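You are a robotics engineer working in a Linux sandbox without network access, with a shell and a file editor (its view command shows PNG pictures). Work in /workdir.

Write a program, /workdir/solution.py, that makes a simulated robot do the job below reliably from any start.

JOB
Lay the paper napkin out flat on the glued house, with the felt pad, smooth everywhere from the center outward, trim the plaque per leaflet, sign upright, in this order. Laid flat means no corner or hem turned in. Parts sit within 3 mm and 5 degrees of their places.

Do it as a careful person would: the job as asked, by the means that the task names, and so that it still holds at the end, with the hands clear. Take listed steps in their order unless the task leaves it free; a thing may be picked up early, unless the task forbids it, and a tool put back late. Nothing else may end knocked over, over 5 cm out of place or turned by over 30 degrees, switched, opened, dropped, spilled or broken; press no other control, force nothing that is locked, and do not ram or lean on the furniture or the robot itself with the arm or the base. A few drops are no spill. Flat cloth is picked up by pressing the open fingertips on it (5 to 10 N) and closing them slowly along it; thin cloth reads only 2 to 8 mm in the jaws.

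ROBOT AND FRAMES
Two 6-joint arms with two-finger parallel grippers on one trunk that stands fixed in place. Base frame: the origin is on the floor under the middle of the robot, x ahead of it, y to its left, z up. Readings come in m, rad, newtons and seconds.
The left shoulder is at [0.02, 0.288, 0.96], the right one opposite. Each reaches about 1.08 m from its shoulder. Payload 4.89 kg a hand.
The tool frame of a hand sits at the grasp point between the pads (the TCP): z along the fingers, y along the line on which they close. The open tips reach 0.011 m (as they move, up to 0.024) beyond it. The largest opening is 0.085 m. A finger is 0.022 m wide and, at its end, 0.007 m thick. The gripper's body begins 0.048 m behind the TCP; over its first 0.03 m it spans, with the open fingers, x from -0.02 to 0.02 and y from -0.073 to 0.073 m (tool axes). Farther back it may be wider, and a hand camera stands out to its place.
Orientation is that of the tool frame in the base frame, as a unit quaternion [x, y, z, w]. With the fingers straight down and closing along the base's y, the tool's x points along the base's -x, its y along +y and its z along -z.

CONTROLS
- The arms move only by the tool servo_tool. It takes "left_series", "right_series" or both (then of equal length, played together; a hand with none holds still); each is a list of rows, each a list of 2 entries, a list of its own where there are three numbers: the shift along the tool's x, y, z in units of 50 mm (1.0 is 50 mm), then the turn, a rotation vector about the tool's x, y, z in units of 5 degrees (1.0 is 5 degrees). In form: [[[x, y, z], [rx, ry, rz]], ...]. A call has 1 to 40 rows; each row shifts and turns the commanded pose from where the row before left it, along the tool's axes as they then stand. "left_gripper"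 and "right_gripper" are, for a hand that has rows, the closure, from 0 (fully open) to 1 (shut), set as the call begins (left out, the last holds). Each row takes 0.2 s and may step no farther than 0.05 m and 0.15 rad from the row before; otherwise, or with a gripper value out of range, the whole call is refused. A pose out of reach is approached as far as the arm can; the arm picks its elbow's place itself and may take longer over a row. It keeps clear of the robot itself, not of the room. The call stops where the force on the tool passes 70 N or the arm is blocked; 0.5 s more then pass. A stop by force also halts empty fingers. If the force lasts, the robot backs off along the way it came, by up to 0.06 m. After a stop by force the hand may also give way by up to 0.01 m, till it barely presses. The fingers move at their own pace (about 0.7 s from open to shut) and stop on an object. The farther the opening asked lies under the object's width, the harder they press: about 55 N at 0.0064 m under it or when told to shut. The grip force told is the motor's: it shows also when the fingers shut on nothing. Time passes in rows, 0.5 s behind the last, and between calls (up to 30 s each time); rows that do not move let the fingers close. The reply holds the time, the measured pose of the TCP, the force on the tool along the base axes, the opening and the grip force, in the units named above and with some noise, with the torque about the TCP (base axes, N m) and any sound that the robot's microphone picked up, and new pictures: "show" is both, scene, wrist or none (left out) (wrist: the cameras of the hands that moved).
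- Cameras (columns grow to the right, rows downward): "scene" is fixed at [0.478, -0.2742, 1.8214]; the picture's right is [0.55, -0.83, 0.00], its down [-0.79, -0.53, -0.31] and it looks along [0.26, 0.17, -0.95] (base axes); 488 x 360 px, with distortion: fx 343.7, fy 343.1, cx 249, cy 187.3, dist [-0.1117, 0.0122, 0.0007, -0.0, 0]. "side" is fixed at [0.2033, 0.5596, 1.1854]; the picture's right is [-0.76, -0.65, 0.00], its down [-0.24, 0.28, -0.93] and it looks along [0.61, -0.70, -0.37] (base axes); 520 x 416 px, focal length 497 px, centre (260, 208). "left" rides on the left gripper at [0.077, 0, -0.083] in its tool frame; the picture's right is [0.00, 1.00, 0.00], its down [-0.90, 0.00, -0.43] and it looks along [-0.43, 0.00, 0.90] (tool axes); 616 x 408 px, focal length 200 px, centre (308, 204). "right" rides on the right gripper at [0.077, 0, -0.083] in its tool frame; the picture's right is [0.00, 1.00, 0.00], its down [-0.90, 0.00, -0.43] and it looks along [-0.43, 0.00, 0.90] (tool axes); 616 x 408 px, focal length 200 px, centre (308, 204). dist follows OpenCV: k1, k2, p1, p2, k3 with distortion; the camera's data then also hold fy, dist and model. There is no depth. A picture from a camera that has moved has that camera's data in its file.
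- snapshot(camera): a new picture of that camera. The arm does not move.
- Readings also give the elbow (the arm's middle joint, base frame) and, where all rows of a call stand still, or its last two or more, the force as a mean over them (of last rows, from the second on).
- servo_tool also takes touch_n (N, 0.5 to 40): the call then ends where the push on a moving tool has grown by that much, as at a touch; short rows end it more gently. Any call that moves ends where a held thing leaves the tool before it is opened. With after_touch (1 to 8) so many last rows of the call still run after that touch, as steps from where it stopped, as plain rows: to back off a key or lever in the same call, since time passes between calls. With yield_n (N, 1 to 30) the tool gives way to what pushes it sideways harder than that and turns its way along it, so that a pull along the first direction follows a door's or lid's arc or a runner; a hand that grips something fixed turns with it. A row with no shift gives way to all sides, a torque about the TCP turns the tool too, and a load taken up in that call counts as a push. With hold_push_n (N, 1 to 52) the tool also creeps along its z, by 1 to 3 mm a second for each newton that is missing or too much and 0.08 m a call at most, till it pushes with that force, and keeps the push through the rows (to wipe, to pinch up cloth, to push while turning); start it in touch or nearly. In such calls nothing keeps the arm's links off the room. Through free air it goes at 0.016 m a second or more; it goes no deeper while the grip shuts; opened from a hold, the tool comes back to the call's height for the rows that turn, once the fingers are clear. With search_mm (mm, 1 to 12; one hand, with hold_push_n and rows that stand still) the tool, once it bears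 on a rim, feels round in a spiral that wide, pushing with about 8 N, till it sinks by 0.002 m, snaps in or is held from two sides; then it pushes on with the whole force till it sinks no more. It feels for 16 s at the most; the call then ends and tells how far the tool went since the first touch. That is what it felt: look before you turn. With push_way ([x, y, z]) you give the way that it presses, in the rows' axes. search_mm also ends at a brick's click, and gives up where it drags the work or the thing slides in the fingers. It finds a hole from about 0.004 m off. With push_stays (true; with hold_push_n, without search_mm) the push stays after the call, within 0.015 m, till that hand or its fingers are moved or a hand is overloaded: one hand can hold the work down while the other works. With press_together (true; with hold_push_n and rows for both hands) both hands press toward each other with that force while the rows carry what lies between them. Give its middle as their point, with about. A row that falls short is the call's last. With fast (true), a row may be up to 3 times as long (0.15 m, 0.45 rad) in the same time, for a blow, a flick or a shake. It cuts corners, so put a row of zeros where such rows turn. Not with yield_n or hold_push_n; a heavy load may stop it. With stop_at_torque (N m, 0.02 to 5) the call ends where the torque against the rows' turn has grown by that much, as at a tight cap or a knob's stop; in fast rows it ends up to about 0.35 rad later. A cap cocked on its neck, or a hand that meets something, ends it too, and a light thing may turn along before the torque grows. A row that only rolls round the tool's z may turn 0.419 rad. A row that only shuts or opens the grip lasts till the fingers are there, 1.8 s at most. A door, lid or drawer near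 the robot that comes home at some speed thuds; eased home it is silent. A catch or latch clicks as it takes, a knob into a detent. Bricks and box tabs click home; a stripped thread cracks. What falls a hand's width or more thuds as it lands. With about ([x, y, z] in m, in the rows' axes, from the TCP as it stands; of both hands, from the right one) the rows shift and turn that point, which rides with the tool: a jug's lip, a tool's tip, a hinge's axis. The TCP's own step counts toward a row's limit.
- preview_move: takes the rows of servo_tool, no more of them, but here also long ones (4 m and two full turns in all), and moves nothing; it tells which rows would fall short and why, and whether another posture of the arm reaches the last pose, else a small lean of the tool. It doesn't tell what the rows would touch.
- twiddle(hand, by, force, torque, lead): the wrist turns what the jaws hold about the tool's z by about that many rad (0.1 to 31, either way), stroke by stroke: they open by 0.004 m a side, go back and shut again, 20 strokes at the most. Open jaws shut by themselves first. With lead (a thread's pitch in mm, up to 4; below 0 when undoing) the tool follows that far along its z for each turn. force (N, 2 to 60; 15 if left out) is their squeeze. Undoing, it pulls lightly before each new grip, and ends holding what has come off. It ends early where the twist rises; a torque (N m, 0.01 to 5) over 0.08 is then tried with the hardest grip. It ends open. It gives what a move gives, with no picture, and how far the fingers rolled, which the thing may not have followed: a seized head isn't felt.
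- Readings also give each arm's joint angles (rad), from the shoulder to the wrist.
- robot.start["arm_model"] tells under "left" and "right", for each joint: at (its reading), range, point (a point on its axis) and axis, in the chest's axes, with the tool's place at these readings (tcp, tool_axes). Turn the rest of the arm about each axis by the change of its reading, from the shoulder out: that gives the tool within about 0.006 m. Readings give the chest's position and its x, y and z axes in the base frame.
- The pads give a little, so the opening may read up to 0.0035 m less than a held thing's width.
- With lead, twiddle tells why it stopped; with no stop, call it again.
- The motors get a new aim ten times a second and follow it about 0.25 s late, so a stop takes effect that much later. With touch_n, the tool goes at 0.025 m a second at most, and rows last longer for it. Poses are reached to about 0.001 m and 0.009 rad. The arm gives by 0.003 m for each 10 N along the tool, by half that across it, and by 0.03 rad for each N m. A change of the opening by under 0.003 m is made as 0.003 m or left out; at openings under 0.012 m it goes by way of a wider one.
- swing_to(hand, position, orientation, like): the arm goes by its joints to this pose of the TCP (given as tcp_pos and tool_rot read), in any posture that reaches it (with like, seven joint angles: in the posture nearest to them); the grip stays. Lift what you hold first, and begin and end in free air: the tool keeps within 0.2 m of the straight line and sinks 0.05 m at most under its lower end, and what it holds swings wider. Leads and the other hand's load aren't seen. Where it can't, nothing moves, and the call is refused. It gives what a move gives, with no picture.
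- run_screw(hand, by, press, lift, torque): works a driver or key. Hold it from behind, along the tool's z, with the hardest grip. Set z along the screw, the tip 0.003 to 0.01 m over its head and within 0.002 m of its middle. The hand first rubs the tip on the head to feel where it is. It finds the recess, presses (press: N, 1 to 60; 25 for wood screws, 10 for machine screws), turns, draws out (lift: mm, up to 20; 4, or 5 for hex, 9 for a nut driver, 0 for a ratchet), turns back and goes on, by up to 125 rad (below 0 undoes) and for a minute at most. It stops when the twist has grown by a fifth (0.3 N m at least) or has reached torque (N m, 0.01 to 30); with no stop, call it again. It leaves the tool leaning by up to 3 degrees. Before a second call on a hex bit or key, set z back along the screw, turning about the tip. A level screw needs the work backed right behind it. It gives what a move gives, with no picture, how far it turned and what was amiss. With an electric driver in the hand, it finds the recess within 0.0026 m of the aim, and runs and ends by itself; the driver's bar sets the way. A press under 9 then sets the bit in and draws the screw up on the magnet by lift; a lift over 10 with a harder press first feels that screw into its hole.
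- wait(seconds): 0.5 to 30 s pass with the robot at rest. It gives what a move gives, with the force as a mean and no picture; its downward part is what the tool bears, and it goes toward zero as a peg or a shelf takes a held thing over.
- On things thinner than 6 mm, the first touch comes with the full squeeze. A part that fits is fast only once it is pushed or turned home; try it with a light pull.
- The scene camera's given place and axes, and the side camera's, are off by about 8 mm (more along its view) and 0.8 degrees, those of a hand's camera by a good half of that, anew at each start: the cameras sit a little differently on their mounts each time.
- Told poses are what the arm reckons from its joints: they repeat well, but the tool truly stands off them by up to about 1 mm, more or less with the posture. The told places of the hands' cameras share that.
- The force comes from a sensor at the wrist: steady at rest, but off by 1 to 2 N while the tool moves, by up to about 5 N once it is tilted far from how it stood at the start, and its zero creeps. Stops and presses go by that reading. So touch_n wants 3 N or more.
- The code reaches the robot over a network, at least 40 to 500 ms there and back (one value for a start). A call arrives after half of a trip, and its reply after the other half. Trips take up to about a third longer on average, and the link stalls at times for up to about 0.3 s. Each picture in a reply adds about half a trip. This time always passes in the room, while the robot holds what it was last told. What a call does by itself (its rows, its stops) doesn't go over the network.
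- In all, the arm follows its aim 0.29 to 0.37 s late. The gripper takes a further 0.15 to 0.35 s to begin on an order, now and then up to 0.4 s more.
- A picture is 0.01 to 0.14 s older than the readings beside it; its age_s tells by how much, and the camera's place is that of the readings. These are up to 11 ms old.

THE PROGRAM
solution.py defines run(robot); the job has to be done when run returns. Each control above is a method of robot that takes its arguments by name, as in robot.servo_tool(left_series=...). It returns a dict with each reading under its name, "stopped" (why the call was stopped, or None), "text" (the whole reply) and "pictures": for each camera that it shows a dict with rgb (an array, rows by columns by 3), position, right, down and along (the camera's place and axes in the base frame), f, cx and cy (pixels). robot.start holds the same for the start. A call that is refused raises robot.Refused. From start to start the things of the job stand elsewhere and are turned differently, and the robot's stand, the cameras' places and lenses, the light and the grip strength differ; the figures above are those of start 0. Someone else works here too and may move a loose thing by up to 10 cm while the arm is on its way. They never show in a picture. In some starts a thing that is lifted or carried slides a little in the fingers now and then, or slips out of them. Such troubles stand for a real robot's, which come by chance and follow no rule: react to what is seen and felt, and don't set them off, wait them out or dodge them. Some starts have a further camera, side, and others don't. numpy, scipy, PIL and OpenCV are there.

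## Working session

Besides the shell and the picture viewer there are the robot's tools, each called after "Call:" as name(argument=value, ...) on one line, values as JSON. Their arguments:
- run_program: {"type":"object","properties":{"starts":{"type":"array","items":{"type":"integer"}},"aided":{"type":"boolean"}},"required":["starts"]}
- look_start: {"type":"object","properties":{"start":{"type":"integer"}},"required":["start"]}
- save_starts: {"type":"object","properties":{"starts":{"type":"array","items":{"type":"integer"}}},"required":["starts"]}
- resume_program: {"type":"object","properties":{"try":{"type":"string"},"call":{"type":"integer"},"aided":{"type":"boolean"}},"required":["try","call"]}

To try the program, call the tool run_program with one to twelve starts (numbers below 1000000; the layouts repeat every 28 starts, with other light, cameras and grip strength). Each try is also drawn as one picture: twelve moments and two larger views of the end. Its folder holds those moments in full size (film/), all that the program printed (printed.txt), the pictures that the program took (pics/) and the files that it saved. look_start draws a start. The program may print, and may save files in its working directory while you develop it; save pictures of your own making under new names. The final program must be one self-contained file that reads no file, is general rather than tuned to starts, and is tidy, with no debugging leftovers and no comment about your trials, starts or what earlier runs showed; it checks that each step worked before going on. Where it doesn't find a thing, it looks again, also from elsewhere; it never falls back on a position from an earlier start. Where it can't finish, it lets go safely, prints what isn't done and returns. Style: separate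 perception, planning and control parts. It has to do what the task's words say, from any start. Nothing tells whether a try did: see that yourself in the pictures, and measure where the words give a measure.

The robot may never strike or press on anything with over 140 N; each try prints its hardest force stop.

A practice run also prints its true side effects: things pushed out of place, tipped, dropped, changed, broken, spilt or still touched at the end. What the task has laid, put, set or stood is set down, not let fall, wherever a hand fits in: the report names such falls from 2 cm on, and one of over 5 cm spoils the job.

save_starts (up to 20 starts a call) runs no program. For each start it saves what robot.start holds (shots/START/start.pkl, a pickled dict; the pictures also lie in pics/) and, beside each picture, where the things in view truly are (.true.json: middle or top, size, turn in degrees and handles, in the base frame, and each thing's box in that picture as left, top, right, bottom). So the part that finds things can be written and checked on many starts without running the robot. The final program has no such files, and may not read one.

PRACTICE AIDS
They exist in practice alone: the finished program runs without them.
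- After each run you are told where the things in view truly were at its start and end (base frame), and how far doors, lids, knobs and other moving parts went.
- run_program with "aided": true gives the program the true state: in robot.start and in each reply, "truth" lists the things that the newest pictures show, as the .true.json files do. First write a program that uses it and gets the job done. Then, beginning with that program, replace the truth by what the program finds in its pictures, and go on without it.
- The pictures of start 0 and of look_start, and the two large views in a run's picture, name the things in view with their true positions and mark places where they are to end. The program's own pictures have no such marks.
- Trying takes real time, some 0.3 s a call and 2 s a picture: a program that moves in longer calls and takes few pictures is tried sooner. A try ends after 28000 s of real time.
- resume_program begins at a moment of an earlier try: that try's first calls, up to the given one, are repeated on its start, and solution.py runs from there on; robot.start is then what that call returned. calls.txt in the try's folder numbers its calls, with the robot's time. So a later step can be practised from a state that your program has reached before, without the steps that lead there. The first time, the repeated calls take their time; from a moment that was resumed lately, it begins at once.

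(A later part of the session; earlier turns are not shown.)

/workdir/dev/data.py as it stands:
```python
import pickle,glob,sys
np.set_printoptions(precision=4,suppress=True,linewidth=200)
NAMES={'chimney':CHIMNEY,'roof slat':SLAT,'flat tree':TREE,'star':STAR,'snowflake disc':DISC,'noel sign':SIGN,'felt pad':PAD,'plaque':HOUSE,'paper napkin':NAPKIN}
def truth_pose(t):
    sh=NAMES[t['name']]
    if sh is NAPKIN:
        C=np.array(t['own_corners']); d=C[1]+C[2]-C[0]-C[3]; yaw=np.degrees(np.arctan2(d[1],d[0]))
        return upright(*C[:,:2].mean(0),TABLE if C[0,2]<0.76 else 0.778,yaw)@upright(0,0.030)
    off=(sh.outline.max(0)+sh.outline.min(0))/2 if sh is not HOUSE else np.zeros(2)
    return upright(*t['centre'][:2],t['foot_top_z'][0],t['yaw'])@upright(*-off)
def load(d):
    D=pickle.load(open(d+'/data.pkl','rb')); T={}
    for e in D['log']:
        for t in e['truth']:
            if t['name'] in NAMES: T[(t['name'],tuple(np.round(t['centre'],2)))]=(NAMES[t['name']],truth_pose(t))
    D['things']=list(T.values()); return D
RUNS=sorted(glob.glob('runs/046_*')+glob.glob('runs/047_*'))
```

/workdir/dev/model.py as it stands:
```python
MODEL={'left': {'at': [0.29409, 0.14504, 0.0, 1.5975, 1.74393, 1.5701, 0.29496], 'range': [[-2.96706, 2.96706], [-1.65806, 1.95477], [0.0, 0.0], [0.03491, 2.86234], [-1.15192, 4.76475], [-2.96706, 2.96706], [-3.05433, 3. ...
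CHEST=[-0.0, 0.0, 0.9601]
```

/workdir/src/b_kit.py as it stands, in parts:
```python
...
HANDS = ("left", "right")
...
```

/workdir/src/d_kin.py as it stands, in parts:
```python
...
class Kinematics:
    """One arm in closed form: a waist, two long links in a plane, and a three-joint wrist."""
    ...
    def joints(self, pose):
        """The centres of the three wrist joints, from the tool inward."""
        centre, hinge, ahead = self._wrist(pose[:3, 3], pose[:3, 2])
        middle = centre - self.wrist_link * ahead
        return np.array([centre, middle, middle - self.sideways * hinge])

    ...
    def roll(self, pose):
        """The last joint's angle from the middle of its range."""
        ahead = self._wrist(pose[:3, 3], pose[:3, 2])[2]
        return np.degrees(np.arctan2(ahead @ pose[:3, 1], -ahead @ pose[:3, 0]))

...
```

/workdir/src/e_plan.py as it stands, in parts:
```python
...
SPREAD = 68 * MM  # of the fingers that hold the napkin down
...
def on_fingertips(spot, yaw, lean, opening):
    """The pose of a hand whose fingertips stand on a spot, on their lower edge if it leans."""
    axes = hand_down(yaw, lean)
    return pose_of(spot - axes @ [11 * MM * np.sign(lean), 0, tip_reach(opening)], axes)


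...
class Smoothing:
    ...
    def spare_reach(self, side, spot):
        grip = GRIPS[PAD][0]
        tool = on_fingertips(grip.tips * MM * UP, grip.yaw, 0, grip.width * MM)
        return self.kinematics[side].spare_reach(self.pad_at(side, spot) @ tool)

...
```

Call:
run_program(starts=[10,21,38,49,94,105,9,37,2,86], aided=true)

```text
start 10: the program ran to its end; ended at 301 s after 200 calls; force stops 0; side effects: none; picture: runs/078_start10/film.png
truly, at the start (base frame, m): paper napkin middle [0.732, 0.222, 0.741], its own corners [[0.664, 0.276, 0.74], [0.664, 0.168, 0.74], [0.772, 0.168, 0.74], [0.773, 0.276, 0.741]], 100% lying open; glued house top [0.841, -0.007, 0.778], turned 86.0 degrees; felt pad middle [0.863, 0.243, 0.759], turned -116.0 degrees; plaque middle [0.829, -0.006, 0.759], turned 86.0 degrees; roof slat middle [0.767, -0.258, 0.756], turned 70.0 degrees; roof slat middle [0.683, -0.462, 0.756], turned -169.0 degrees; chimney middle [0.74, -0.382, 0.755], turned -91.0 degrees; flat tree middle [0.876, -0.279, 0.753], turned -75.0 degrees; flat tree middle [0.858, -0.436, 0.753], turned -122.0 degrees; star middle [0.656, -0.361, 0.75], turned 80.0 degrees; snowflake disc middle [0.636, 0.296, 0.75], turned 93.0 degrees; noel sign middle [0.687, -0.254, 0.75], turned -94.0 degrees; gold tree middle [0.677, 0.407, 0.772], turned 180.0 degrees
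truly, at the end (base frame, m): paper napkin middle [0.821, 0.005, 0.782], its own corners [[0.89, -0.044, 0.778], [0.883, 0.063, 0.783], [0.776, 0.052, 0.783], [0.787, -0.045, 0.784]], 97% lying open; glued house top [0.822, -0.003, 0.778], turned 86.0 degrees; felt pad middle [0.863, 0.243, 0.759], turned -116.0 degrees; plaque middle [0.81, -0.002, 0.759], turned 86.0 degrees; roof slat middle [0.767, -0.258, 0.756], turned 70.0 degrees; roof slat middle [0.683, -0.462, 0.756], turned -169.0 degrees; chimney middle [0.74, -0.382, 0.755], turned -91.0 degrees; flat tree middle [0.876, -0.279, 0.753], turned -75.0 degrees; flat tree middle [0.858, -0.436, 0.753], turned -122.0 degrees; star middle [0.656, -0.361, 0.75], turned 80.0 degrees; snowflake disc middle [0.636, 0.296, 0.75], turned 93.0 degrees; noel sign middle [0.687, -0.254, 0.75], turned -94.0 degrees; leaflet middle [1.145, -0.066, 0.873], turned -89.0 degrees; gold tree middle [0.677, 0.407, 0.772], turned 180.0 degrees

start 21: the program ran to its end; ended at 267 s after 188 calls; force stops 0; side effects: none; picture: runs/078_start21/film.png
truly, at the start (base frame, m): paper napkin middle [0.732, 0.222, 0.741], its own corners [[0.664, 0.276, 0.74], [0.664, 0.168, 0.74], [0.772, 0.168, 0.74], [0.773, 0.276, 0.741]], 100% lying open; glued house top [0.811, 0.01, 0.778], turned 85.0 degrees; felt pad middle [0.741, 0.332, 0.759], turned 95.0 degrees; plaque middle [0.799, 0.011, 0.759], turned 85.0 degrees; roof slat middle [0.652, -0.225, 0.756], turned -89.0 degrees; roof slat middle [0.613, -0.235, 0.756], turned 88.0 degrees; chimney middle [0.73, -0.385, 0.755], turned 113.0 degrees; flat tree middle [0.771, -0.214, 0.753], turned -3.0 degrees; flat tree middle [0.923, -0.337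, 0.753], turned 146.0 degrees; star middle [0.866, -0.242, 0.75], turned 176.0 degrees; snowflake disc middle [0.673, 0.322, 0.75], turned 97.0 degrees; noel sign middle [0.703, -0.217, 0.75], turned -85.0 degrees; gold tree middle [0.677, 0.407, 0.772], turned 180.0 degrees; tiny house middle [0.677, 0.475, 0.773], turned -84.0 degrees
truly, at the end (base frame, m): paper napkin middle [0.811, 0.023, 0.781], its own corners [[0.882, -0.02, 0.789], [0.867, 0.086, 0.783], [0.763, 0.063, 0.779], [0.778, -0.028, 0.787]], 98% lying open; glued house top [0.811, 0.01, 0.778], turned 85.0 degrees; felt pad middle [0.741, 0.332, 0.759], turned 95.0 degrees; plaque middle [0.799, 0.011, 0.759], turned 85.0 degrees; roof slat middle [0.652, -0.225, 0.756], turned -89.0 degrees; roof slat middle [0.613, -0.235, 0.756], turned 88.0 degrees; chimney middle [0.73, -0.385, 0.755], turned 113.0 degrees; flat tree middle [0.771, -0.214, 0.753], turned -3.0 degrees; flat tree middle [0.923, -0.337, 0.753], turned 146.0 degrees; star middle [0.866, -0.242, 0.75], turned 176.0 degrees; snowflake disc middle [0.673, 0.322, 0.75], turned 97.0 degrees; noel sign middle [0.703, -0.217, 0.75], turned -85.0 degrees; leaflet middle [1.105, -0.066, 0.873], turned -89.0 degrees; gold tree middle [0.677, 0.407, 0.772], turned 180.0 degrees; tiny house middle [0.677, 0.475, 0.773], turned -84.0 degrees

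start 38: the program ran to its end; ended at 189 s after 127 calls; force stops 0; side effects: ply is still touched; picture: runs/078_start38/film.png
truly, at the start (base frame, m): paper napkin middle [0.732, 0.222, 0.741], its own corners [[0.664, 0.276, 0.74], [0.664, 0.168, 0.74], [0.772, 0.168, 0.74], [0.772, 0.276, 0.741]], 100% lying open; glued house top [0.841, -0.007, 0.778], turned 86.0 degrees; felt pad middle [0.863, 0.244, 0.759], turned -116.0 degrees; plaque middle [0.829, -0.006, 0.759], turned 86.0 degrees; roof slat middle [0.767, -0.258, 0.756], turned 70.0 degrees; roof slat middle [0.684, -0.462, 0.756], turned -169.0 degrees; chimney middle [0.74, -0.381, 0.755], turned -91.0 degrees; flat tree middle [0.876, -0.279, 0.753], turned -75.0 degrees; flat tree middle [0.859, -0.436, 0.753], turned -122.0 degrees; star middle [0.656, -0.361, 0.75], turned 80.0 degrees; snowflake disc middle [0.636, 0.296, 0.75], turned 93.0 degrees; noel sign middle [0.687, -0.254, 0.75], turned -94.0 degrees; gold tree middle [0.677, 0.407, 0.772], turned -180.0 degrees; tiny house middle [0.677, 0.475, 0.773], turned -84.0 degrees
truly, at the end (base frame, m): paper napkin middle [0.826, 0.008, 0.807], its own corners [[0.882, -0.018, 0.848], [0.885, 0.037, 0.788], [0.787, 0.039, 0.779], [0.809, -0.021, 0.792]], 55% lying open; glued house top [0.822, -0.002, 0.778], turned 86.0 degrees; felt pad middle [0.863, 0.244, 0.759], turned -116.0 degrees; plaque middle [0.81, -0.001, 0.759], turned 86.0 degrees; roof slat middle [0.767, -0.258, 0.756], turned 70.0 degrees; roof slat middle [0.684, -0.462, 0.756], turned -169.0 degrees; chimney middle [0.74, -0.381, 0.755], turned -91.0 degrees; flat tree middle [0.876, -0.279, 0.753], turned -75.0 degrees; flat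 tree middle [0.859, -0.436, 0.753], turned -122.0 degrees; star middle [0.656, -0.361, 0.75], turned 80.0 degrees; snowflake disc middle [0.636, 0.296, 0.75], turned 93.0 degrees; noel sign middle [0.687, -0.254, 0.75], turned -94.0 degrees; leaflet middle [1.145, -0.065, 0.873], turned -89.0 degrees; tiny house middle [0.677, 0.475, 0.773], turned -84.0 degrees; gold tree middle [0.677, 0.407, 0.772], turned -180.0 degrees; favor base middle [0.675, 0.58, 0.753], turned -90.0 degrees

start 49: the program ran to its end; ended at 289 s after 193 calls; force stops 0; side effects: favor tree tipped; favor tree was pushed out of place; picture: runs/078_start49/film.png
truly, at the start (base frame, m): paper napkin middle [0.732, 0.222, 0.741], its own corners [[0.664, 0.276, 0.74], [0.664, 0.168, 0.74], [0.772, 0.168, 0.74], [0.773, 0.276, 0.741]], 100% lying open; glued house top [0.811, 0.01, 0.778], turned 85.0 degrees; felt pad middle [0.741, 0.332, 0.759], turned 95.0 degrees; plaque middle [0.799, 0.011, 0.759], turned 85.0 degrees; roof slat middle [0.652, -0.225, 0.756], turned -89.0 degrees; roof slat middle [0.613, -0.235, 0.756], turned 88.0 degrees; chimney middle [0.73, -0.385, 0.755], turned 113.0 degrees; flat tree middle [0.771, -0.214, 0.753], turned -3.0 degrees; flat tree middle [0.923, -0.337, 0.753], turned 146.0 degrees; star middle [0.866, -0.242, 0.75], turned 176.0 degrees; snowflake disc middle [0.673, 0.322, 0.75], turned 97.0 degrees; noel sign middle [0.703, -0.217, 0.75], turned -85.0 degrees; gold tree middle [0.677, 0.407, 0.772], turned 180.0 degrees; tiny house middle [0.677, 0.475, 0.773], turned -84.0 degrees
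truly, at the end (base frame, m): paper napkin middle [0.811, 0.018, 0.783], its own corners [[0.884, -0.027, 0.777], [0.824, 0.056, 0.779], [0.769, 0.064, 0.779], [0.776, -0.032, 0.778]], 88% lying open; glued house top [0.811, 0.01, 0.778], turned 85.0 degrees; felt pad middle [0.741, 0.332, 0.759], turned 95.0 degrees; plaque middle [0.799, 0.011, 0.759], turned 85.0 degrees; roof slat middle [0.652, -0.225, 0.756], turned -89.0 degrees; roof slat middle [0.613, -0.235, 0.756], turned 88.0 degrees; chimney middle [0.73, -0.385, 0.755], turned 113.0 degrees; flat tree middle [0.771, -0.214, 0.753], turned -3.0 degrees; flat tree middle [0.923, -0.337, 0.753], turned 146.0 degrees; star middle [0.866, -0.242, 0.75], turned 176.0 degrees; snowflake disc middle [0.673, 0.322, 0.75], turned 97.0 degrees; noel sign middle [0.703, -0.217, 0.75], turned -85.0 degrees; leaflet middle [1.105, -0.066, 0.873], turned -89.0 degrees; gold tree middle [0.708, 0.428, 0.754], turned 142.0 degrees; tiny house middle [0.677, 0.475, 0.773], turned -84.0 degrees

start 94: the program crashed; ended at 249 s after 132 calls; force stops 0; side effects: none; picture: runs/078_start94/film.png
truly, at the start (base frame, m): paper napkin middle [0.732, 0.222, 0.741], its own corners [[0.664, 0.276, 0.74], [0.664, 0.168, 0.74], [0.772, 0.168, 0.74], [0.772, 0.276, 0.741]], 100% lying open; glued house top [0.841, -0.007, 0.778], turned 86.0 degrees; felt pad middle [0.863, 0.244, 0.759], turned -116.0 degrees; plaque middle [0.829, -0.006, 0.759], turned 86.0 degrees; roof slat middle [0.767, -0.258, 0.756], turned 70.0 degrees; roof slat middle [0.684, -0.462, 0.756], turned -169.0 degrees; chimney middle [0.74, -0.381, 0.755], turned -91.0 degrees; flat tree middle [0.876, -0.279,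 0.753], turned -75.0 degrees; flat tree middle [0.859, -0.436, 0.753], turned -122.0 degrees; star middle [0.656, -0.361, 0.75], turned 80.0 degrees; snowflake disc middle [0.636, 0.296, 0.75], turned 93.0 degrees; noel sign middle [0.687, -0.254, 0.75], turned -94.0 degrees; gold tree middle [0.677, 0.407, 0.772], turned -180.0 degrees
truly, at the end (base frame, m): paper napkin middle [0.811, 0.019, 0.783], its own corners [[0.892, -0.002, 0.781], [0.85, 0.092, 0.79], [0.758, 0.051, 0.781], [0.792, -0.04, 0.785]], 94% lying open; glued house top [0.821, -0.003, 0.778], turned 86.0 degrees; felt pad middle [0.863, 0.244, 0.759], turned -116.0 degrees; plaque middle [0.809, -0.002, 0.759], turned 86.0 degrees; roof slat middle [0.767, -0.258, 0.756], turned 70.0 degrees; roof slat middle [0.684, -0.462, 0.756], turned -169.0 degrees; chimney middle [0.74, -0.381, 0.755], turned -91.0 degrees; flat tree middle [0.876, -0.279, 0.753], turned -75.0 degrees; flat tree middle [0.859, -0.436, 0.753], turned -122.0 degrees; star middle [0.656, -0.361, 0.75], turned 80.0 degrees; snowflake disc middle [0.636, 0.296, 0.75], turned 93.0 degrees; noel sign middle [0.687, -0.254, 0.75], turned -94.0 degrees; leaflet middle [1.145, -0.065, 0.873], turned -89.0 degrees; gold tree middle [0.677, 0.407, 0.772], turned 180.0 degrees; tiny house middle [0.677, 0.475, 0.773], turned -84.0 degrees
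truly, parts that move: iron heat dial turns from 0 (shut) to 270 (open) degrees: 0 at the start, 0 to 0 on the way, 0 at the end
Traceback (most recent call last):
  File "solution.py", line 2118, in run
    try: _run(Spy(robot))
         ~~~~^^^^^^^^^^^^
  File "solution.py", line 2063, in run
    h.move(raised(pose,16*MM),.05); h.move(raised(pose,4*MM),.05,within=1*MM); f0=h.reading('ft_force')[2]
                                    ~~~~~~^^^^^^^^^^^^^^^^^^^^^^^^^^^^^^^^^^^
  File "solution.py", line 1328, in move
    self.play(self.rows_to(goal, speed) + [STILL], opening)
    ~~~~~~~~~^^^^^^^^^^^^^^^^^^^^^^^^^^^^^^^^^^^^^^^^^^^^^^
  File "solution.py", line 1317, in play
    raise Trouble(f"the {self.side} arm was stopped: {stopped}")
<run_path>.Trouble: the left arm was stopped: stopped in row 2 (left hand): the arm was blocked (forearm on something outside); the commanded pose is now the measured one

start 105: the program crashed; ended at 109 s after 53 calls; force stops 0; side effects: none; picture: runs/078_start105/film.png
truly, at the start (base frame, m): paper napkin middle [0.732, 0.222, 0.741], its own corners [[0.664, 0.276, 0.74], [0.664, 0.168, 0.74], [0.772, 0.168, 0.74], [0.773, 0.276, 0.741]], 100% lying open; glued house top [0.811, 0.01, 0.778], turned 85.0 degrees; felt pad middle [0.741, 0.332, 0.759], turned 95.0 degrees; plaque middle [0.799, 0.011, 0.759], turned 85.0 degrees; roof slat middle [0.652, -0.225, 0.756], turned -89.0 degrees; roof slat middle [0.613, -0.235, 0.756], turned 88.0 degrees; chimney middle [0.73, -0.385, 0.755], turned 113.0 degrees; flat tree middle [0.771, -0.214, 0.753], turned -3.0 degrees; flat tree middle [0.923, -0.337, 0.753], turned 146.0 degrees; star middle [0.866, -0.242, 0.75], turned 176.0 degrees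; snowflake disc middle [0.673, 0.322, 0.75], turned 97.0 degrees; noel sign middle [0.703, -0.217, 0.75], turned -85.0 degrees; gold tree middle [0.677, 0.407, 0.772], turned 180.0 degrees; tiny house middle [0.677, 0.475, 0.773], turned -84.0 degrees
truly, at the end (base frame, m): paper napkin middle [0.801, 0.031, 0.785], its own corners [[0.885, 0.005, 0.782], [0.792, 0.052, 0.779], [0.751, 0.065, 0.784], [0.782, -0.023, 0.786]], 80% lying open; glued house top [0.811, 0.01, 0.778], turned 85.0 degrees; felt pad middle [0.741, 0.332, 0.759], turned 95.0 degrees; plaque middle [0.799, 0.011, 0.759], turned 85.0 degrees; roof slat middle [0.652, -0.225, 0.756], turned -89.0 degrees; roof slat middle [0.613, -0.235, 0.756], turned 88.0 degrees; chimney middle [0.73, -0.385, 0.755], turned 113.0 degrees; flat tree middle [0.771, -0.214, 0.753], turned -3.0 degrees; flat tree middle [0.923, -0.337, 0.753], turned 146.0 degrees; star middle [0.866, -0.242, 0.75], turned 176.0 degrees; snowflake disc middle [0.673, 0.322, 0.75], turned 97.0 degrees; noel sign middle [0.703, -0.217, 0.75], turned -85.0 degrees; leaflet middle [1.105, -0.066, 0.873], turned -89.0 degrees; tiny house middle [0.677, 0.475, 0.773], turned -84.0 degrees; gold tree middle [0.677, 0.407, 0.772], turned 180.0 degrees; favor base middle [0.675, 0.58, 0.753], turned -90.0 degrees
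Traceback (most recent call last):
  File "solution.py", line 2118, in run
    try: _run(Spy(robot))
         ~~~~^^^^^^^^^^^^
  File "solution.py", line 2062, in run
    if k==0: H.travel(h,raised(pose,HOVER),spread,.15)
             ~~~~~~~~^^^^^^^^^^^^^^^^^^^^^^^^^^^^^^^^^
  File "solution.py", line 1388, in travel
    arm.move(pose, min(speed, 0.1) if upward else speed, None if upward else opening)
    ~~~~~~~~^^^^^^^^^^^^^^^^^^^^^^^^^^^^^^^^^^^^^^^^^^^^^^^^^^^^^^^^^^^^^^^^^^^^^^^^^
  File "solution.py", line 1330, in move
    raise Trouble(f"the {self.side} arm doesn't get where it is sent")
<run_path>.Trouble: the right arm doesn't get where it is sent

start 9: the program ran to its end; ended at 263 s after 192 calls; force stops 0; side effects: none; picture: runs/078_start9/film.png
truly, at the start (base frame, m): paper napkin middle [0.732, 0.222, 0.741], its own corners [[0.664, 0.276, 0.74], [0.664, 0.168, 0.74], [0.772, 0.168, 0.74], [0.773, 0.276, 0.741]], 100% lying open; glued house top [0.854, 0.011, 0.778], turned 176.0 degrees; felt pad middle [0.762, 0.322, 0.759], turned 109.0 degrees; plaque middle [0.853, -0.001, 0.759], turned 176.0 degrees; roof slat middle [0.668, -0.212, 0.756], turned -166.0 degrees; roof slat middle [0.69, -0.305, 0.756], turned 141.0 degrees; chimney middle [0.884, -0.436, 0.755], turned 113.0 degrees; flat tree middle [0.789, -0.226, 0.753], turned -167.0 degrees; flat tree middle [0.957, -0.32, 0.753], turned -169.0 degrees; star middle [0.931, -0.231, 0.75], turned -90.0 degrees; snowflake disc middle [0.672, 0.329, 0.75], turned -127.0 degrees; noel sign middle [0.665, 0.027, 0.75], turned -73.0 degrees; gold tree middle [0.677, 0.407, 0.772], turned 180.0 degrees; tiny house middle [0.677, 0.475, 0.773], turned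 -84.0 degrees
truly, at the end (base frame, m): paper napkin middle [0.841, 0.018, 0.78], its own corners [[0.897, 0.083, 0.778], [0.789, 0.086, 0.778], [0.788, -0.021, 0.78], [0.89, -0.023, 0.783]], 100% lying open; glued house top [0.843, 0.014, 0.778], turned 175.0 degrees; felt pad middle [0.762, 0.322, 0.759], turned 109.0 degrees; plaque middle [0.842, 0.002, 0.759], turned 175.0 degrees; roof slat middle [0.668, -0.212, 0.756], turned -166.0 degrees; roof slat middle [0.69, -0.305, 0.756], turned 141.0 degrees; chimney middle [0.884, -0.436, 0.755], turned 113.0 degrees; flat tree middle [0.789, -0.226, 0.753], turned -167.0 degrees; flat tree middle [0.957, -0.32, 0.753], turned -169.0 degrees; star middle [0.931, -0.231, 0.75], turned -90.0 degrees; snowflake disc middle [0.672, 0.329, 0.75], turned -127.0 degrees; noel sign middle [0.665, 0.027, 0.75], turned -73.0 degrees; leaflet middle [1.151, -0.024, 0.873], turned -94.0 degrees; gold tree middle [0.677, 0.407, 0.772], turned 180.0 degrees; tiny house middle [0.677, 0.475, 0.773], turned -84.0 degrees

start 37: the program ran to its end; ended at 221 s after 125 calls; force stops 0; side effects: ply is still touched; picture: runs/078_start37/film.png
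truly, at the start (base frame, m): paper napkin middle [0.732, 0.222, 0.741], its own corners [[0.664, 0.276, 0.74], [0.664, 0.168, 0.74], [0.772, 0.168, 0.74], [0.772, 0.276, 0.741]], 100% lying open; glued house top [0.854, 0.011, 0.778], turned 176.0 degrees; felt pad middle [0.762, 0.323, 0.759], turned 109.0 degrees; plaque middle [0.853, -0.001, 0.759], turned 176.0 degrees; roof slat middle [0.668, -0.212, 0.756], turned -166.0 degrees; roof slat middle [0.691, -0.305, 0.756], turned 141.0 degrees; chimney middle [0.884, -0.436, 0.755], turned 113.0 degrees; flat tree middle [0.789, -0.225, 0.753], turned -167.0 degrees; flat tree middle [0.957, -0.319, 0.753], turned -169.0 degrees; star middle [0.931, -0.231, 0.75], turned -90.0 degrees; snowflake disc middle [0.672, 0.33, 0.75], turned -127.0 degrees; noel sign middle [0.665, 0.028, 0.75], turned -73.0 degrees; gold tree middle [0.677, 0.407, 0.772], turned -180.0 degrees; tiny house middle [0.677, 0.475, 0.773], turned -84.0 degrees; favor base middle [0.675, 0.58, 0.753], turned -90.0 degrees
truly, at the end (base frame, m): paper napkin middle [0.841, -0.011, 0.812], its own corners [[0.87, 0.068, 0.801], [0.781, 0.02, 0.782], [0.816, -0.061, 0.802], [0.871, -0.021, 0.852]], 62% lying open; glued house top [0.842, 0.015, 0.778], turned 175.0 degrees; felt pad middle [0.762, 0.323, 0.759], turned 109.0 degrees; plaque middle [0.841, 0.003, 0.759], turned 175.0 degrees; roof slat middle [0.668, -0.212, 0.756], turned -166.0 degrees; roof slat middle [0.691, -0.305, 0.756], turned 141.0 degrees; chimney middle [0.884, -0.436, 0.755], turned 113.0 degrees; flat tree middle [0.789, -0.225, 0.753], turned -167.0 degrees; flat tree middle [0.957, -0.319, 0.753], turned -169.0 degrees; star middle [0.931, -0.231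, 0.75], turned -90.0 degrees; snowflake disc middle [0.672, 0.33, 0.75], turned -127.0 degrees; noel sign middle [0.665, 0.028, 0.75], turned -73.0 degrees; leaflet middle [1.151, -0.024, 0.873], turned -94.0 degrees; tiny house middle [0.677, 0.475, 0.773], turned -84.0 degrees; gold tree middle [0.677, 0.407, 0.772], turned -180.0 degrees; favor base middle [0.675, 0.58, 0.753], turned -90.0 degrees

start 2: the program crashed; ended at 284 s after 184 calls; force stops 0; side effects: favor tree is still touched; picture: runs/078_start2/film.png
truly, at the start (base frame, m): paper napkin middle [0.732, 0.222, 0.741], its own corners [[0.664, 0.276, 0.74], [0.664, 0.168, 0.74], [0.772, 0.168, 0.74], [0.772, 0.276, 0.741]], 100% lying open; glued house top [0.861, 0.005, 0.778], turned 2.0 degrees; felt pad middle [0.896, 0.276, 0.759], turned 34.0 degrees; plaque middle [0.861, 0.017, 0.759], turned 2.0 degrees; roof slat middle [0.678, -0.089, 0.756], turned -69.0 degrees; roof slat middle [0.813, -0.239, 0.756], turned -81.0 degrees; chimney middle [0.803, -0.345, 0.755], turned 107.0 degrees; flat tree middle [0.714, -0.216, 0.753], turned 178.0 degrees; flat tree middle [0.994, -0.256, 0.753], turned -16.0 degrees; star middle [0.859, -0.421, 0.75], turned -19.0 degrees; snowflake disc middle [0.621, 0.188, 0.75], turned -41.0 degrees; noel sign middle [0.691, -0.432, 0.75], turned 131.0 degrees; gold tree middle [0.677, 0.407, 0.772], turned -180.0 degrees
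truly, at the end (base frame, m): paper napkin middle [0.858, 0.008, 0.78], its own corners [[0.824, -0.071, 0.782], [0.927, -0.041, 0.775], [0.896, 0.059, 0.781], [0.798, 0.034, 0.782]], 100% lying open; glued house top [0.843, 0.007, 0.778], turned 1.0 degrees; felt pad middle [0.896, 0.276, 0.759], turned 34.0 degrees; plaque middle [0.843, 0.019, 0.759], turned 1.0 degrees; roof slat middle [0.678, -0.089, 0.756], turned -69.0 degrees; roof slat middle [0.813, -0.239, 0.756], turned -81.0 degrees; chimney middle [0.803, -0.345, 0.755], turned 107.0 degrees; flat tree middle [0.714, -0.216, 0.753], turned 178.0 degrees; flat tree middle [0.994, -0.256, 0.753], turned -16.0 degrees; star middle [0.859, -0.421, 0.75], turned -19.0 degrees; snowflake disc middle [0.621, 0.188, 0.75], turned -41.0 degrees; noel sign middle [0.691, -0.432, 0.75], turned 131.0 degrees; leaflet middle [1.144, 0.007, 0.873], turned -90.0 degrees
Traceback (most recent call last):
  File "solution.py", line 2118, in run
    try: _run(Spy(robot))
         ~~~~^^^^^^^^^^^^
  File "solution.py", line 2064, in run
    h.feel_to(raised(pose,-.01),3); h.press(max(1,6+f0),1.4)
                                    ~~~~~~~^^^^^^^^^^^^^^^^^
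  File "solution.py", line 1362, in press
    self.press_along(force, [STILL] * round(seconds / ROW_TIME), **options)
    ~~~~~~~~~~~~~~~~^^^^^^^^^^^^^^^^^^^^^^^^^^^^^^^^^^^^^^^^^^^^^^^^^^^^^^^
  File "solution.py", line 1365, in press_along
    self.play(rows, hold_push_n=force, push_way=list(-self.pose[2, :3]), **options)
    ~~~~~~~~~^^^^^^^^^^^^^^^^^^^^^^^^^^^^^^^^^^^^^^^^^^^^^^^^^^^^^^^^^^^^^^^^^^^^^^
  File "solution.py", line 1317, in play
    raise Trouble(f"the {self.side} arm was stopped: {stopped}")
<run_path>.Trouble: the left arm was stopped: stopped in row 2 (left hand): the arm was blocked (forearm on something outside); the commanded pose is now the measured one

start 86: the program ran to its end; ended at 298 s after 189 calls; force stops 0; side effects: none; picture: runs/078_start86/film.png
truly, at the start (base frame, m): paper napkin middle [0.732, 0.222, 0.741], its own corners [[0.664, 0.276, 0.74], [0.664, 0.168, 0.74], [0.772, 0.168, 0.74], [0.773, 0.276, 0.741]], 100% lying open; glued house top [0.861, 0.005, 0.778], turned 2.0 degrees; felt pad middle [0.896, 0.276, 0.759], turned 34.0 degrees; plaque middle [0.861, 0.017, 0.759], turned 2.0 degrees; roof slat middle [0.678, -0.089, 0.756], turned -69.0 degrees; roof slat middle [0.813, -0.239, 0.756], turned -81.0 degrees; chimney middle [0.802, -0.346, 0.755], turned 107.0 degrees; flat tree middle [0.714, -0.217, 0.753], turned 177.0 degrees; flat tree middle [0.994, -0.257, 0.753], turned -16.0 degrees; star middle [0.859, -0.422, 0.75], turned -19.0 degrees; snowflake disc middle [0.621, 0.188, 0.75], turned -41.0 degrees; noel sign middle [0.691, -0.433, 0.75], turned 131.0 degrees; gold tree middle [0.677, 0.407, 0.772], turned 180.0 degrees; tiny house middle [0.677, 0.475,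 0.773], turned -84.0 degrees
truly, at the end (base frame, m): paper napkin middle [0.855, 0.004, 0.782], its own corners [[0.81, -0.061, 0.793], [0.911, -0.051, 0.792], [0.902, 0.048, 0.784], [0.803, 0.037, 0.781]], 89% lying open; glued house top [0.843, 0.006, 0.778], turned 1.0 degrees; felt pad middle [0.896, 0.276, 0.759], turned 34.0 degrees; plaque middle [0.843, 0.018, 0.759], turned 1.0 degrees; roof slat middle [0.678, -0.089, 0.756], turned -69.0 degrees; roof slat middle [0.813, -0.239, 0.756], turned -81.0 degrees; chimney middle [0.802, -0.346, 0.755], turned 107.0 degrees; flat tree middle [0.714, -0.217, 0.753], turned 177.0 degrees; flat tree middle [0.994, -0.257, 0.753], turned -16.0 degrees; star middle [0.859, -0.422, 0.75], turned -19.0 degrees; snowflake disc middle [0.621, 0.188, 0.75], turned -41.0 degrees; noel sign middle [0.691, -0.433, 0.75], turned 131.0 degrees; leaflet middle [1.144, 0.007, 0.873], turned -90.0 degrees; gold tree middle [0.677, 0.407, 0.772], turned 180.0 degrees
```

```bash
cd /workdir; for d in runs/078_*; do echo "== $(basename $d)"; grep " V " $d/notes.txt | sed 's/, /,/g' | cut -c9-110; grep " H " $d/notes.txt | grep -v end | awk '{printf "%s%s ", substr($4,1,1),$NF}'; echo; done; grep " H " runs/078_start{38,37,86}/notes.txt | sed 's/.*notes.txt//; s/  */ /g' | cut -c1-70 | awk 'NR<=23 || NR>32' | head -44 | paste - - 
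```

```text
== 078_start10
V 0 lift [[-56,-107,-84],[45,-79,-111],[49,-32,-40],[-43,-46,-27]]
V spin -43 [[-41,-113,-93],[52,-66,-120],[46,-22,-47],[-37,-52,-30]]
V spin -86 [[-20,-121,-107],[42,-40,-143],[29,1,-60],[-28,-59,-29]]
V spin -129 [[-24,-120,-106],[38,-41,-145],[26,2,-62],[-29,-60,-26]]
V spin -172 [[-28,-135,-88],[17,-58,-150],[15,0,-69],[-28,-61,-20]]
V way0 [[-14,-112,-108],[45,-30,-145],[5,11,-62],[-24,-53,-25]]
V laid d[ 4.4 10. ] rot8 L[ 0 -6 -8  0] z[0 0 5 5] top17 open0.99
r13 r13 r15 r15 r15 r16 r15 r17 r14 r15 l19 l17 l18 l18 l18 l18 l18 l18 l18 l18 
== 078_start105
V 1 lift [[-40,-99,-101],[62,-62,-106],[53,-27,-21],[-42,-47,-35]]
V spin -43 [[-37,-94,-125],[49,-32,-145],[34,3,-57],[-39,-47,-41]]
V spin -86 [[-36,-91,-128],[50,-28,-145],[34,4,-56],[-39,-47,-41]]
V spin -128 [[-40,-99,-123],[39,-29,-149],[32,6,-54],[-39,-49,-39]]
V spin -171 [[-51,-106,-114],[17,-33,-155],[23,7,-60],[-41,-50,-36]]
V way0 [[-20,-76,-138],[30,18,-146],[12,23,-41],[-31,-47,-41]]
V laid d[-8.1 18. ] rot48 L[ -4 -65 -15  -1] z[4 1 6 8] top19 open0.8

== 078_start2
V 0 lift [[-59,-102,-87],[40,-72,-115],[49,-32,-39],[-45,-46,-28]]
V spin -43 [[-24,-94,-124],[68,-38,-126],[44,-12,-48],[-37,-47,-44]]
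V spin -87 [[-23,-85,-133],[70,-27,-132],[44,-5,-47],[-37,-47,-43]]
V way0 [[-24,-83,-135],[65,-21,-136],[42,-1,-50],[-36,-47,-44]]
V laid d[9.  4.7] rot15 L[-1 -7 -7  0] z[ 0 -2 -1  2] top13 open1.0
r13 r13 r13 r12 r12 r12 r11 r12 r12 r12 l13 l13 l13 l13 l13 l13 l11 l12 
== 078_start21
V 2 lift [[-51,-101,-90],[50,-69,-109],[48,-32,-38],[-43,-48,-29]]
V moved [[-52,-100,-90],[50,-68,-109],[47,-31,-38],[-43,-47,-29]]
V spin 38 [[-35,-104,-109],[57,-50,-125],[44,-15,-48],[-37,-49,-40]]
V spin 75 [[-27,-104,-116],[56,-38,-134],[35,-4,-55],[-35,-49,-41]]
V spin 113 [[-17,-104,-121],[53,-25,-144],[7,5,-65],[-31,-52,-39]]
V spin 151 [[-12,-99,-125],[51,-14,-144],[1,7,-63],[-28,-53,-38]]
V spin 188 [[-14,-99,-125],[53,-16,-144],[0,7,-63],[-29,-52,-37]]
V way0 [[-14,-99,-125],[53,-16,-144],[0,7,-63],[-29,-52,-37]]
V laid d[9.2 8.2] rot14 L[ -1   0 -13   0] z[0 1 1 8] top15 open0.99
r14 r14 r14 r14 r13 r13 r13 r13 r13 r13 l13 l13 l13 l14 l13 l13 l13 l13 l13 l13 
== 078_start37
V 2 lift [[-46,-110,-94],[50,-68,-122],[41,-23,-53],[-40,-49,-31]]
V moved [[-35,-106,-110],[53,-49,-131],[30,-12,-61],[-39,-48,-39]]
V spin 33 [[-26,-105,-117],[59,-40,-131],[27,-9,-61],[-36,-48,-43]]
V spin 66 [[-23,-109,-117],[48,-32,-143],[10,0,-65],[-36,-49,-40]]
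V spin 99 [[-8,-102,-126],[55,-18,-143],[-3,4,-64],[-31,-49,-42]]
V way0 [[-8,-102,-126],[55,-18,-143],[-3,4,-64],[-31,-49,-42]]
V laid d[-1.3  3. ] rot-0 L[-1 -3 -5  1] z[0 4 1 4] top11 open1.0
r46 r44 r42 r42 r42 r41 r44 r44 r41 r43 
== 078_start38
V 0 lift [[-56,-106,-87],[45,-81,-114],[47,-31,-43],[-44,-45,-28]]
V spin -43 [[-11,-100,-129],[52,-15,-143],[13,7,-58],[-34,-47,-47]]
V spin -86 [[-17,-100,-130],[45,-14,-146],[8,8,-58],[-36,-48,-45]]
V spin -129 [[-19,-106,-126],[19,-13,-152],[2,10,-57],[-36,-50,-43]]
V spin -172 [[-28,-99,-130],[11,-1,-152],[0,12,-55],[-34,-52,-45]]
V way0 [[-2,-83,-137],[34,17,-145],[-16,11,-54],[-29,-47,-47]]
V laid d[ 7.7 16.6] rot27 L[ -1  -9 -29  -5] z[0 1 1 0] top21 open0.9
r21 r21 r21 r21 r21 r28 r54 r27 r27 r29 
== 078_start49
V 2 lift [[-55,-100,-88],[46,-71,-110],[49,-32,-37],[-44,-46,-27]]
V moved [[-54,-100,-89],[48,-71,-110],[49,-33,-37],[-44,-47,-27]]
V spin 38 [[-43,-101,-108],[53,-57,-126],[43,-18,-50],[-41,-46,-36]]
V spin 75 [[-25,-83,-138],[56,-14,-144],[12,9,-59],[-37,-46,-43]]
V spin 113 [[-24,-85,-135],[56,-15,-142],[14,8,-58],[-36,-46,-42]]
V spin 151 [[-17,-82,-139],[52,-1,-144],[6,12,-57],[-35,-46,-44]]
V spin 188 [[-17,-76,-142],[42,12,-144],[3,15,-53],[-33,-46,-45]]
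V way0 [[-17,-76,-142],[42,12,-144],[2,15,-53],[-33,-46,-45]]
V laid d[-5.9 14.3] rot26 L[ -4 -52 -11  -1] z[-1  0  5  1] top22 open0.89
r23 r23 r23 r23 r23 r23 r23 r23 r23 r23 l22 l21 l21 l20 l18 l19 l19 l18 l18 l18 
== 078_start86
V 1 lift [[-60,-101,-85],[40,-73,-114],[50,-31,-38],[-44,-45,-25]]
V spin -44 [[-39,-103,-105],[58,-58,-119],[49,-21,-42],[-39,-48,-38]]
V spin -87 [[-31,-107,-113],[54,-45,-135],[43,-7,-52],[-36,-51,-38]]
V way0 [[-32,-105,-112],[53,-43,-135],[43,-6,-51],[-36,-50,-37]]
V laid d[8.7 5.1] rot12 L[-1 -2 -6  1] z[ 0 -2  1  4] top13 open1.0
r13 r13 r13 r14 r14 r14 r16 r17 r17 r17 l18 l18 l18 l18 l18 l18 l18 l18 l18 l18 
== 078_start9
V 0 lift [[-52,-109,-88],[45,-72,-119],[46,-26,-47],[-42,-48,-26]]
V spin 33 [[-44,-107,-99],[54,-66,-120],[46,-24,-48],[-41,-48,-34]]
V spin 66 [[-38,-106,-108],[56,-57,-127],[43,-16,-53],[-40,-47,-37]]
V spin 99 [[-37,-100,-115],[57,-49,-132],[43,-12,-52],[-39,-47,-38]]
V way0 [[-35,-101,-116],[59,-51,-131],[44,-12,-51],[-39,-46,-38]]
V laid d[1.  1.3] rot2 L[-1 -1 -5  0] z[0 0 1 3] top9 open1.0
r8 r8 r8 r9 r9 r8 r8 r8 r8 r8 l8 l8 l8 l8 l8 l8 l8 l8 l8 l8 
== 078_start94
V 0 lift [[-54,-113,-80],[39,-75,-121],[43,-25,-52],[-41,-49,-20]]
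V spin -43 [[-31,-89,-127],[66,-40,-132],[45,-7,-49],[-39,-48,-38]]
V spin -86 [[-31,-82,-133],[65,-32,-136],[46,-3,-46],[-39,-48,-38]]
V spin -129 [[-33,-83,-131],[64,-34,-135],[45,-4,-46],[-40,-49,-36]]
V spin -172 [[-38,-95,-124],[48,-35,-142],[28,4,-56],[-39,-51,-35]]
V way0 [[-31,-71,-138],[54,-6,-145],[7,18,-56],[-35,-45,-36]]
V laid d[16.5 15.5] rot23 L[  0  -9 -10   0] z[ 0 -4  3  1] top15 open0.97
r15 r14 r16 r15 r14 r14 r14 r14 r14 r14 
: 111 p5 H right 0 [-35.4 -27.9] top 21	: 119 p5 H right 1 [-35.7 -23.7] top 21
: 127 p5 H right 2 [-34.7 -26.2] top 21	: 136 p5 H right 3 [-36.4 -28.8] top 21
: 144 p5 H right 4 [-36.3 -28.5] top 21	: 153 p5 H right 5 [-37.7 -29.1] top 28
: 163 p5 H right 6 [-41. -23.5] top 54	: 171 p5 H right 7 [-39.7 -23.9] top 27
: 178 p5 H right 8 [-37.2 -27.4] top 27	: 188 p5 H right 9 [-40.5 -26.6] top 29
: 189 p5 H end d[ 5.9 -0.7] rot13 L[-26 -10 -44 -15] z[70 10 1 13] top	: 128 p5 H right 0 [ 3.9 24.1] top 46
: 138 p5 H right 1 [-1.4 24.6] top 44	: 147 p5 H right 2 [ 0.7 24.3] top 42
: 156 p5 H right 3 [-3.9 23.2] top 42	: 165 p5 H right 4 [ 3.3 26. ] top 42
: 175 p5 H right 5 [ 2.7 22.3] top 41	: 185 p5 H right 6 [ 1.7 22.2] top 44
: 198 p5 H right 7 [-2.3 29.8] top 44	: 207 p5 H right 8 [ 1.8 29.4] top 41
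: 218 p5 H right 9 [ 3.6 28.7] top 43	: 220 p5 H end d[-11.5 26.2] rot36 L[ -5 -18 -24 -5] z[23 4 24 74] top
: 115 p5 H right 0 [ -1.5 -52.2] top 13	: 196 p5 H end d[13.1 5.3] rot9 L[ -6 -10 -5 -10] z[15 16 2 1] top17 o
: 216 p5 H left 0 [ 1.4 26. ] top 18	: 225 p5 H left 1 [-0.5 25.5] top 18
: 234 p5 H left 2 [ 3.4 29.8] top 18	: 242 p5 H left 3 [ 3.6 28.4] top 18
: 251 p5 H left 4 [-2.2 28.6] top 18	: 260 p5 H left 5 [-0.1 27.3] top 18
: 268 p5 H left 6 [ 3.8 29.7] top 18	: 277 p5 H left 7 [-1.1 30. ] top 18
: 286 p5 H left 8 [-3.5 24.6] top 18	: 296 p5 H left 9 [-1.4 27.1] top 18
: 298 p5 H end d[10.5 4.9] rot5 L[-7 -8 -8 -9] z[15 14 6 3] top18 open	
```

```bash
cd /workdir; cat dev/t9.py | head -30; cat > dev/t20.py <<'EOF'
exec(open('/workdir/dev/lib.py').read()); exec(open('/workdir/dev/model.py').read())
np.set_printoptions(precision=3,suppress=True)
K={h:Kinematics(MODEL[h],np.array(CHEST)) for h in HANDS}
print(K['left'].tool_length,K['left'].wrist_link,K['left'].sideways,K['left'].links)
for h,spot,hd in(('left',(0.845,0.05),90),('right',(0.845,-0.03),-90),('left',(0.78,0.05),90),('right',(0.78,-0.03),-90)):
  for d in(-20,-10,0,10,20,30):
    P=on_fingertips(np.array([*spot,0.778]),hd+d,-62,SPREAD); print(h,spot,d,K[h].joints(P).tolist().__repr__()[:0],K[h].joints(P).reshape(-1),'%.0f %.0f'%(K[h].spare_reach(P)*1e3,K[h].roll(P)))
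EOF
python3 dev/t20.py
```

```text
exec(open('dev/t7.py').read().split("if __name__")[0])
for k in range(28):
    t=time.time(); B,T=bench_of(k); pl=Planner(B,K); N=Thing(NAPKIN,truth_pose(T['paper napkin'])); B.loose.append(N); out=''
    for phase in (0,1):
      for _ in range(3):
        s=pl.plaque_shift()
        if s is None: break
        side,p=pl.pull(s); B.move_plaque('left',shifted(B.plaque['left'],s)); P=B.plaque['left']
        g=[(outline_distance(BOARD.outline,transform(inverse(P)@t.pose,t.shape.top)[:,:2]).min()*1e3,t.shape.name[:4]) for t in B.loose]
        out+='shift %d %d (%d) %s lean%.0f gap %.0f %s '%(*np.round(s[:2]*1e3),np.linalg.norm(B.drawn)*1e3,side[0],180-tilt_of(p),*min(g))
      if not phase: g,d=pl.pinch(N); out+='pinch %s %.0f '%(g.side[0],g.cost); B.loose.remove(N)
    sm=Smoothing(B,K); pad=[t for t in B.loose if t.shape is PAD][0]; home=pad.pose
    cut=max(np.linalg.norm(np.array(sm.rim(h))-sm.strokes(h),axis=1).max() for h in HANDS)*1e3
    L=sm.aims('left'); c,g=pl.transfer(pad,L); out+=' n%d/%d/%d cut%.0f L %.1f'%(len(sm.dabs('left')),len(sm.strokes('left')),len(sm.strokes('right')),cut,c)
    R=sm.aims('right'); st=pl.stopovers(pad,R); c,a=pl.best_aim(g,st); out+=' put %.1f'%c; pad.pose=a.pose
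    c,g=pl.transfer(pad,R); H=[Aim(home)]; out+=' R %.1f home %.1f'%(c,pl.best_aim(g,H)[0]); c,a=pl.best_aim(g,pl.stopovers(pad,H)); out+=' via %.1f'%c
    print(k,out,all(K[h].reaches(sm.holding(h)) for h in HANDS),'%.0fs'%(time.time()-t))
0.242054 0.09997351 -0.13411449 [np.float64(0.4249596903972664), np.float64(0.39201921610495655)]
left (0.845, 0.05) -20  [0.921 0.26  0.909 0.835 0.263 0.96  0.839 0.397 0.96 ] 37 -55
left (0.845, 0.05) -10  [0.884 0.27  0.909 0.788 0.272 0.937 0.79  0.406 0.937] 86 -72
left (0.845, 0.05) 0  [0.845 0.273 0.909 0.745 0.275 0.906 0.747 0.409 0.906] 128 -92
left (0.845, 0.05) 10  [0.806 0.27  0.909 0.712 0.272 0.875 0.715 0.406 0.875] 156 -113
left (0.845, 0.05) 20  [0.769 0.26  0.909 0.687 0.263 0.852 0.692 0.397 0.852] 175 -131
left (0.845, 0.05) 30  [0.733 0.243 0.909 0.664 0.248 0.837 0.673 0.382 0.837] 191 -145
right (0.845, -0.03) -20  [ 0.769 -0.24   0.909  0.689 -0.245  0.849  0.698 -0.379  0.849] 168 133
right (0.845, -0.03) -10  [ 0.806 -0.25   0.909  0.714 -0.254  0.871  0.72  -0.388  0.871] 150 116
right (0.845, -0.03) 0  [ 0.845 -0.253  0.909  0.745 -0.257  0.901  0.751 -0.391  0.901] 123 95
right (0.845, -0.03) 10  [ 0.884 -0.25   0.909  0.787 -0.254  0.933  0.793 -0.388  0.933] 83 74
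right (0.845, -0.03) 20  [ 0.921 -0.24   0.909  0.834 -0.245  0.957  0.841 -0.378  0.957] 35 57
right (0.845, -0.03) 30  [ 0.957 -0.223  0.909  0.88  -0.229  0.973  0.889 -0.362  0.973] -14 44
left (0.78, 0.05) -20  [0.856 0.26  0.909 0.77  0.263 0.96  0.775 0.397 0.96 ] 102 -55
left (0.78, 0.05) -10  [0.819 0.27  0.909 0.723 0.272 0.937 0.726 0.406 0.937] 151 -72
left (0.78, 0.05) 0  [0.78  0.273 0.909 0.68  0.275 0.906 0.682 0.409 0.906] 192 -92
left (0.78, 0.05) 10  [0.741 0.27  0.909 0.647 0.272 0.875 0.651 0.406 0.875] 220 -113
left (0.78, 0.05) 20  [0.704 0.26  0.909 0.622 0.263 0.851 0.628 0.397 0.851] 238 -131
left (0.78, 0.05) 30  [0.668 0.243 0.909 0.6   0.248 0.837 0.609 0.382 0.837] 253 -145
right (0.78, -0.03) -20  [ 0.704 -0.24   0.909  0.624 -0.245  0.848  0.634 -0.379  0.848] 231 134
right (0.78, -0.03) -10  [ 0.741 -0.25   0.909  0.649 -0.255  0.87   0.656 -0.389  0.87 ] 213 116
right (0.78, -0.03) 0  [ 0.78  -0.253  0.909  0.68  -0.258  0.901  0.687 -0.392  0.901] 187 95
right (0.78, -0.03) 10  [ 0.819 -0.25   0.909  0.722 -0.255  0.932  0.728 -0.388  0.932] 148 75
right (0.78, -0.03) 20  [ 0.856 -0.24   0.909  0.769 -0.245  0.957  0.776 -0.379  0.957] 100 57
right (0.78, -0.03) 30  [ 0.892 -0.223  0.909  0.814 -0.229  0.972  0.824 -0.363  0.972] 50 44
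```

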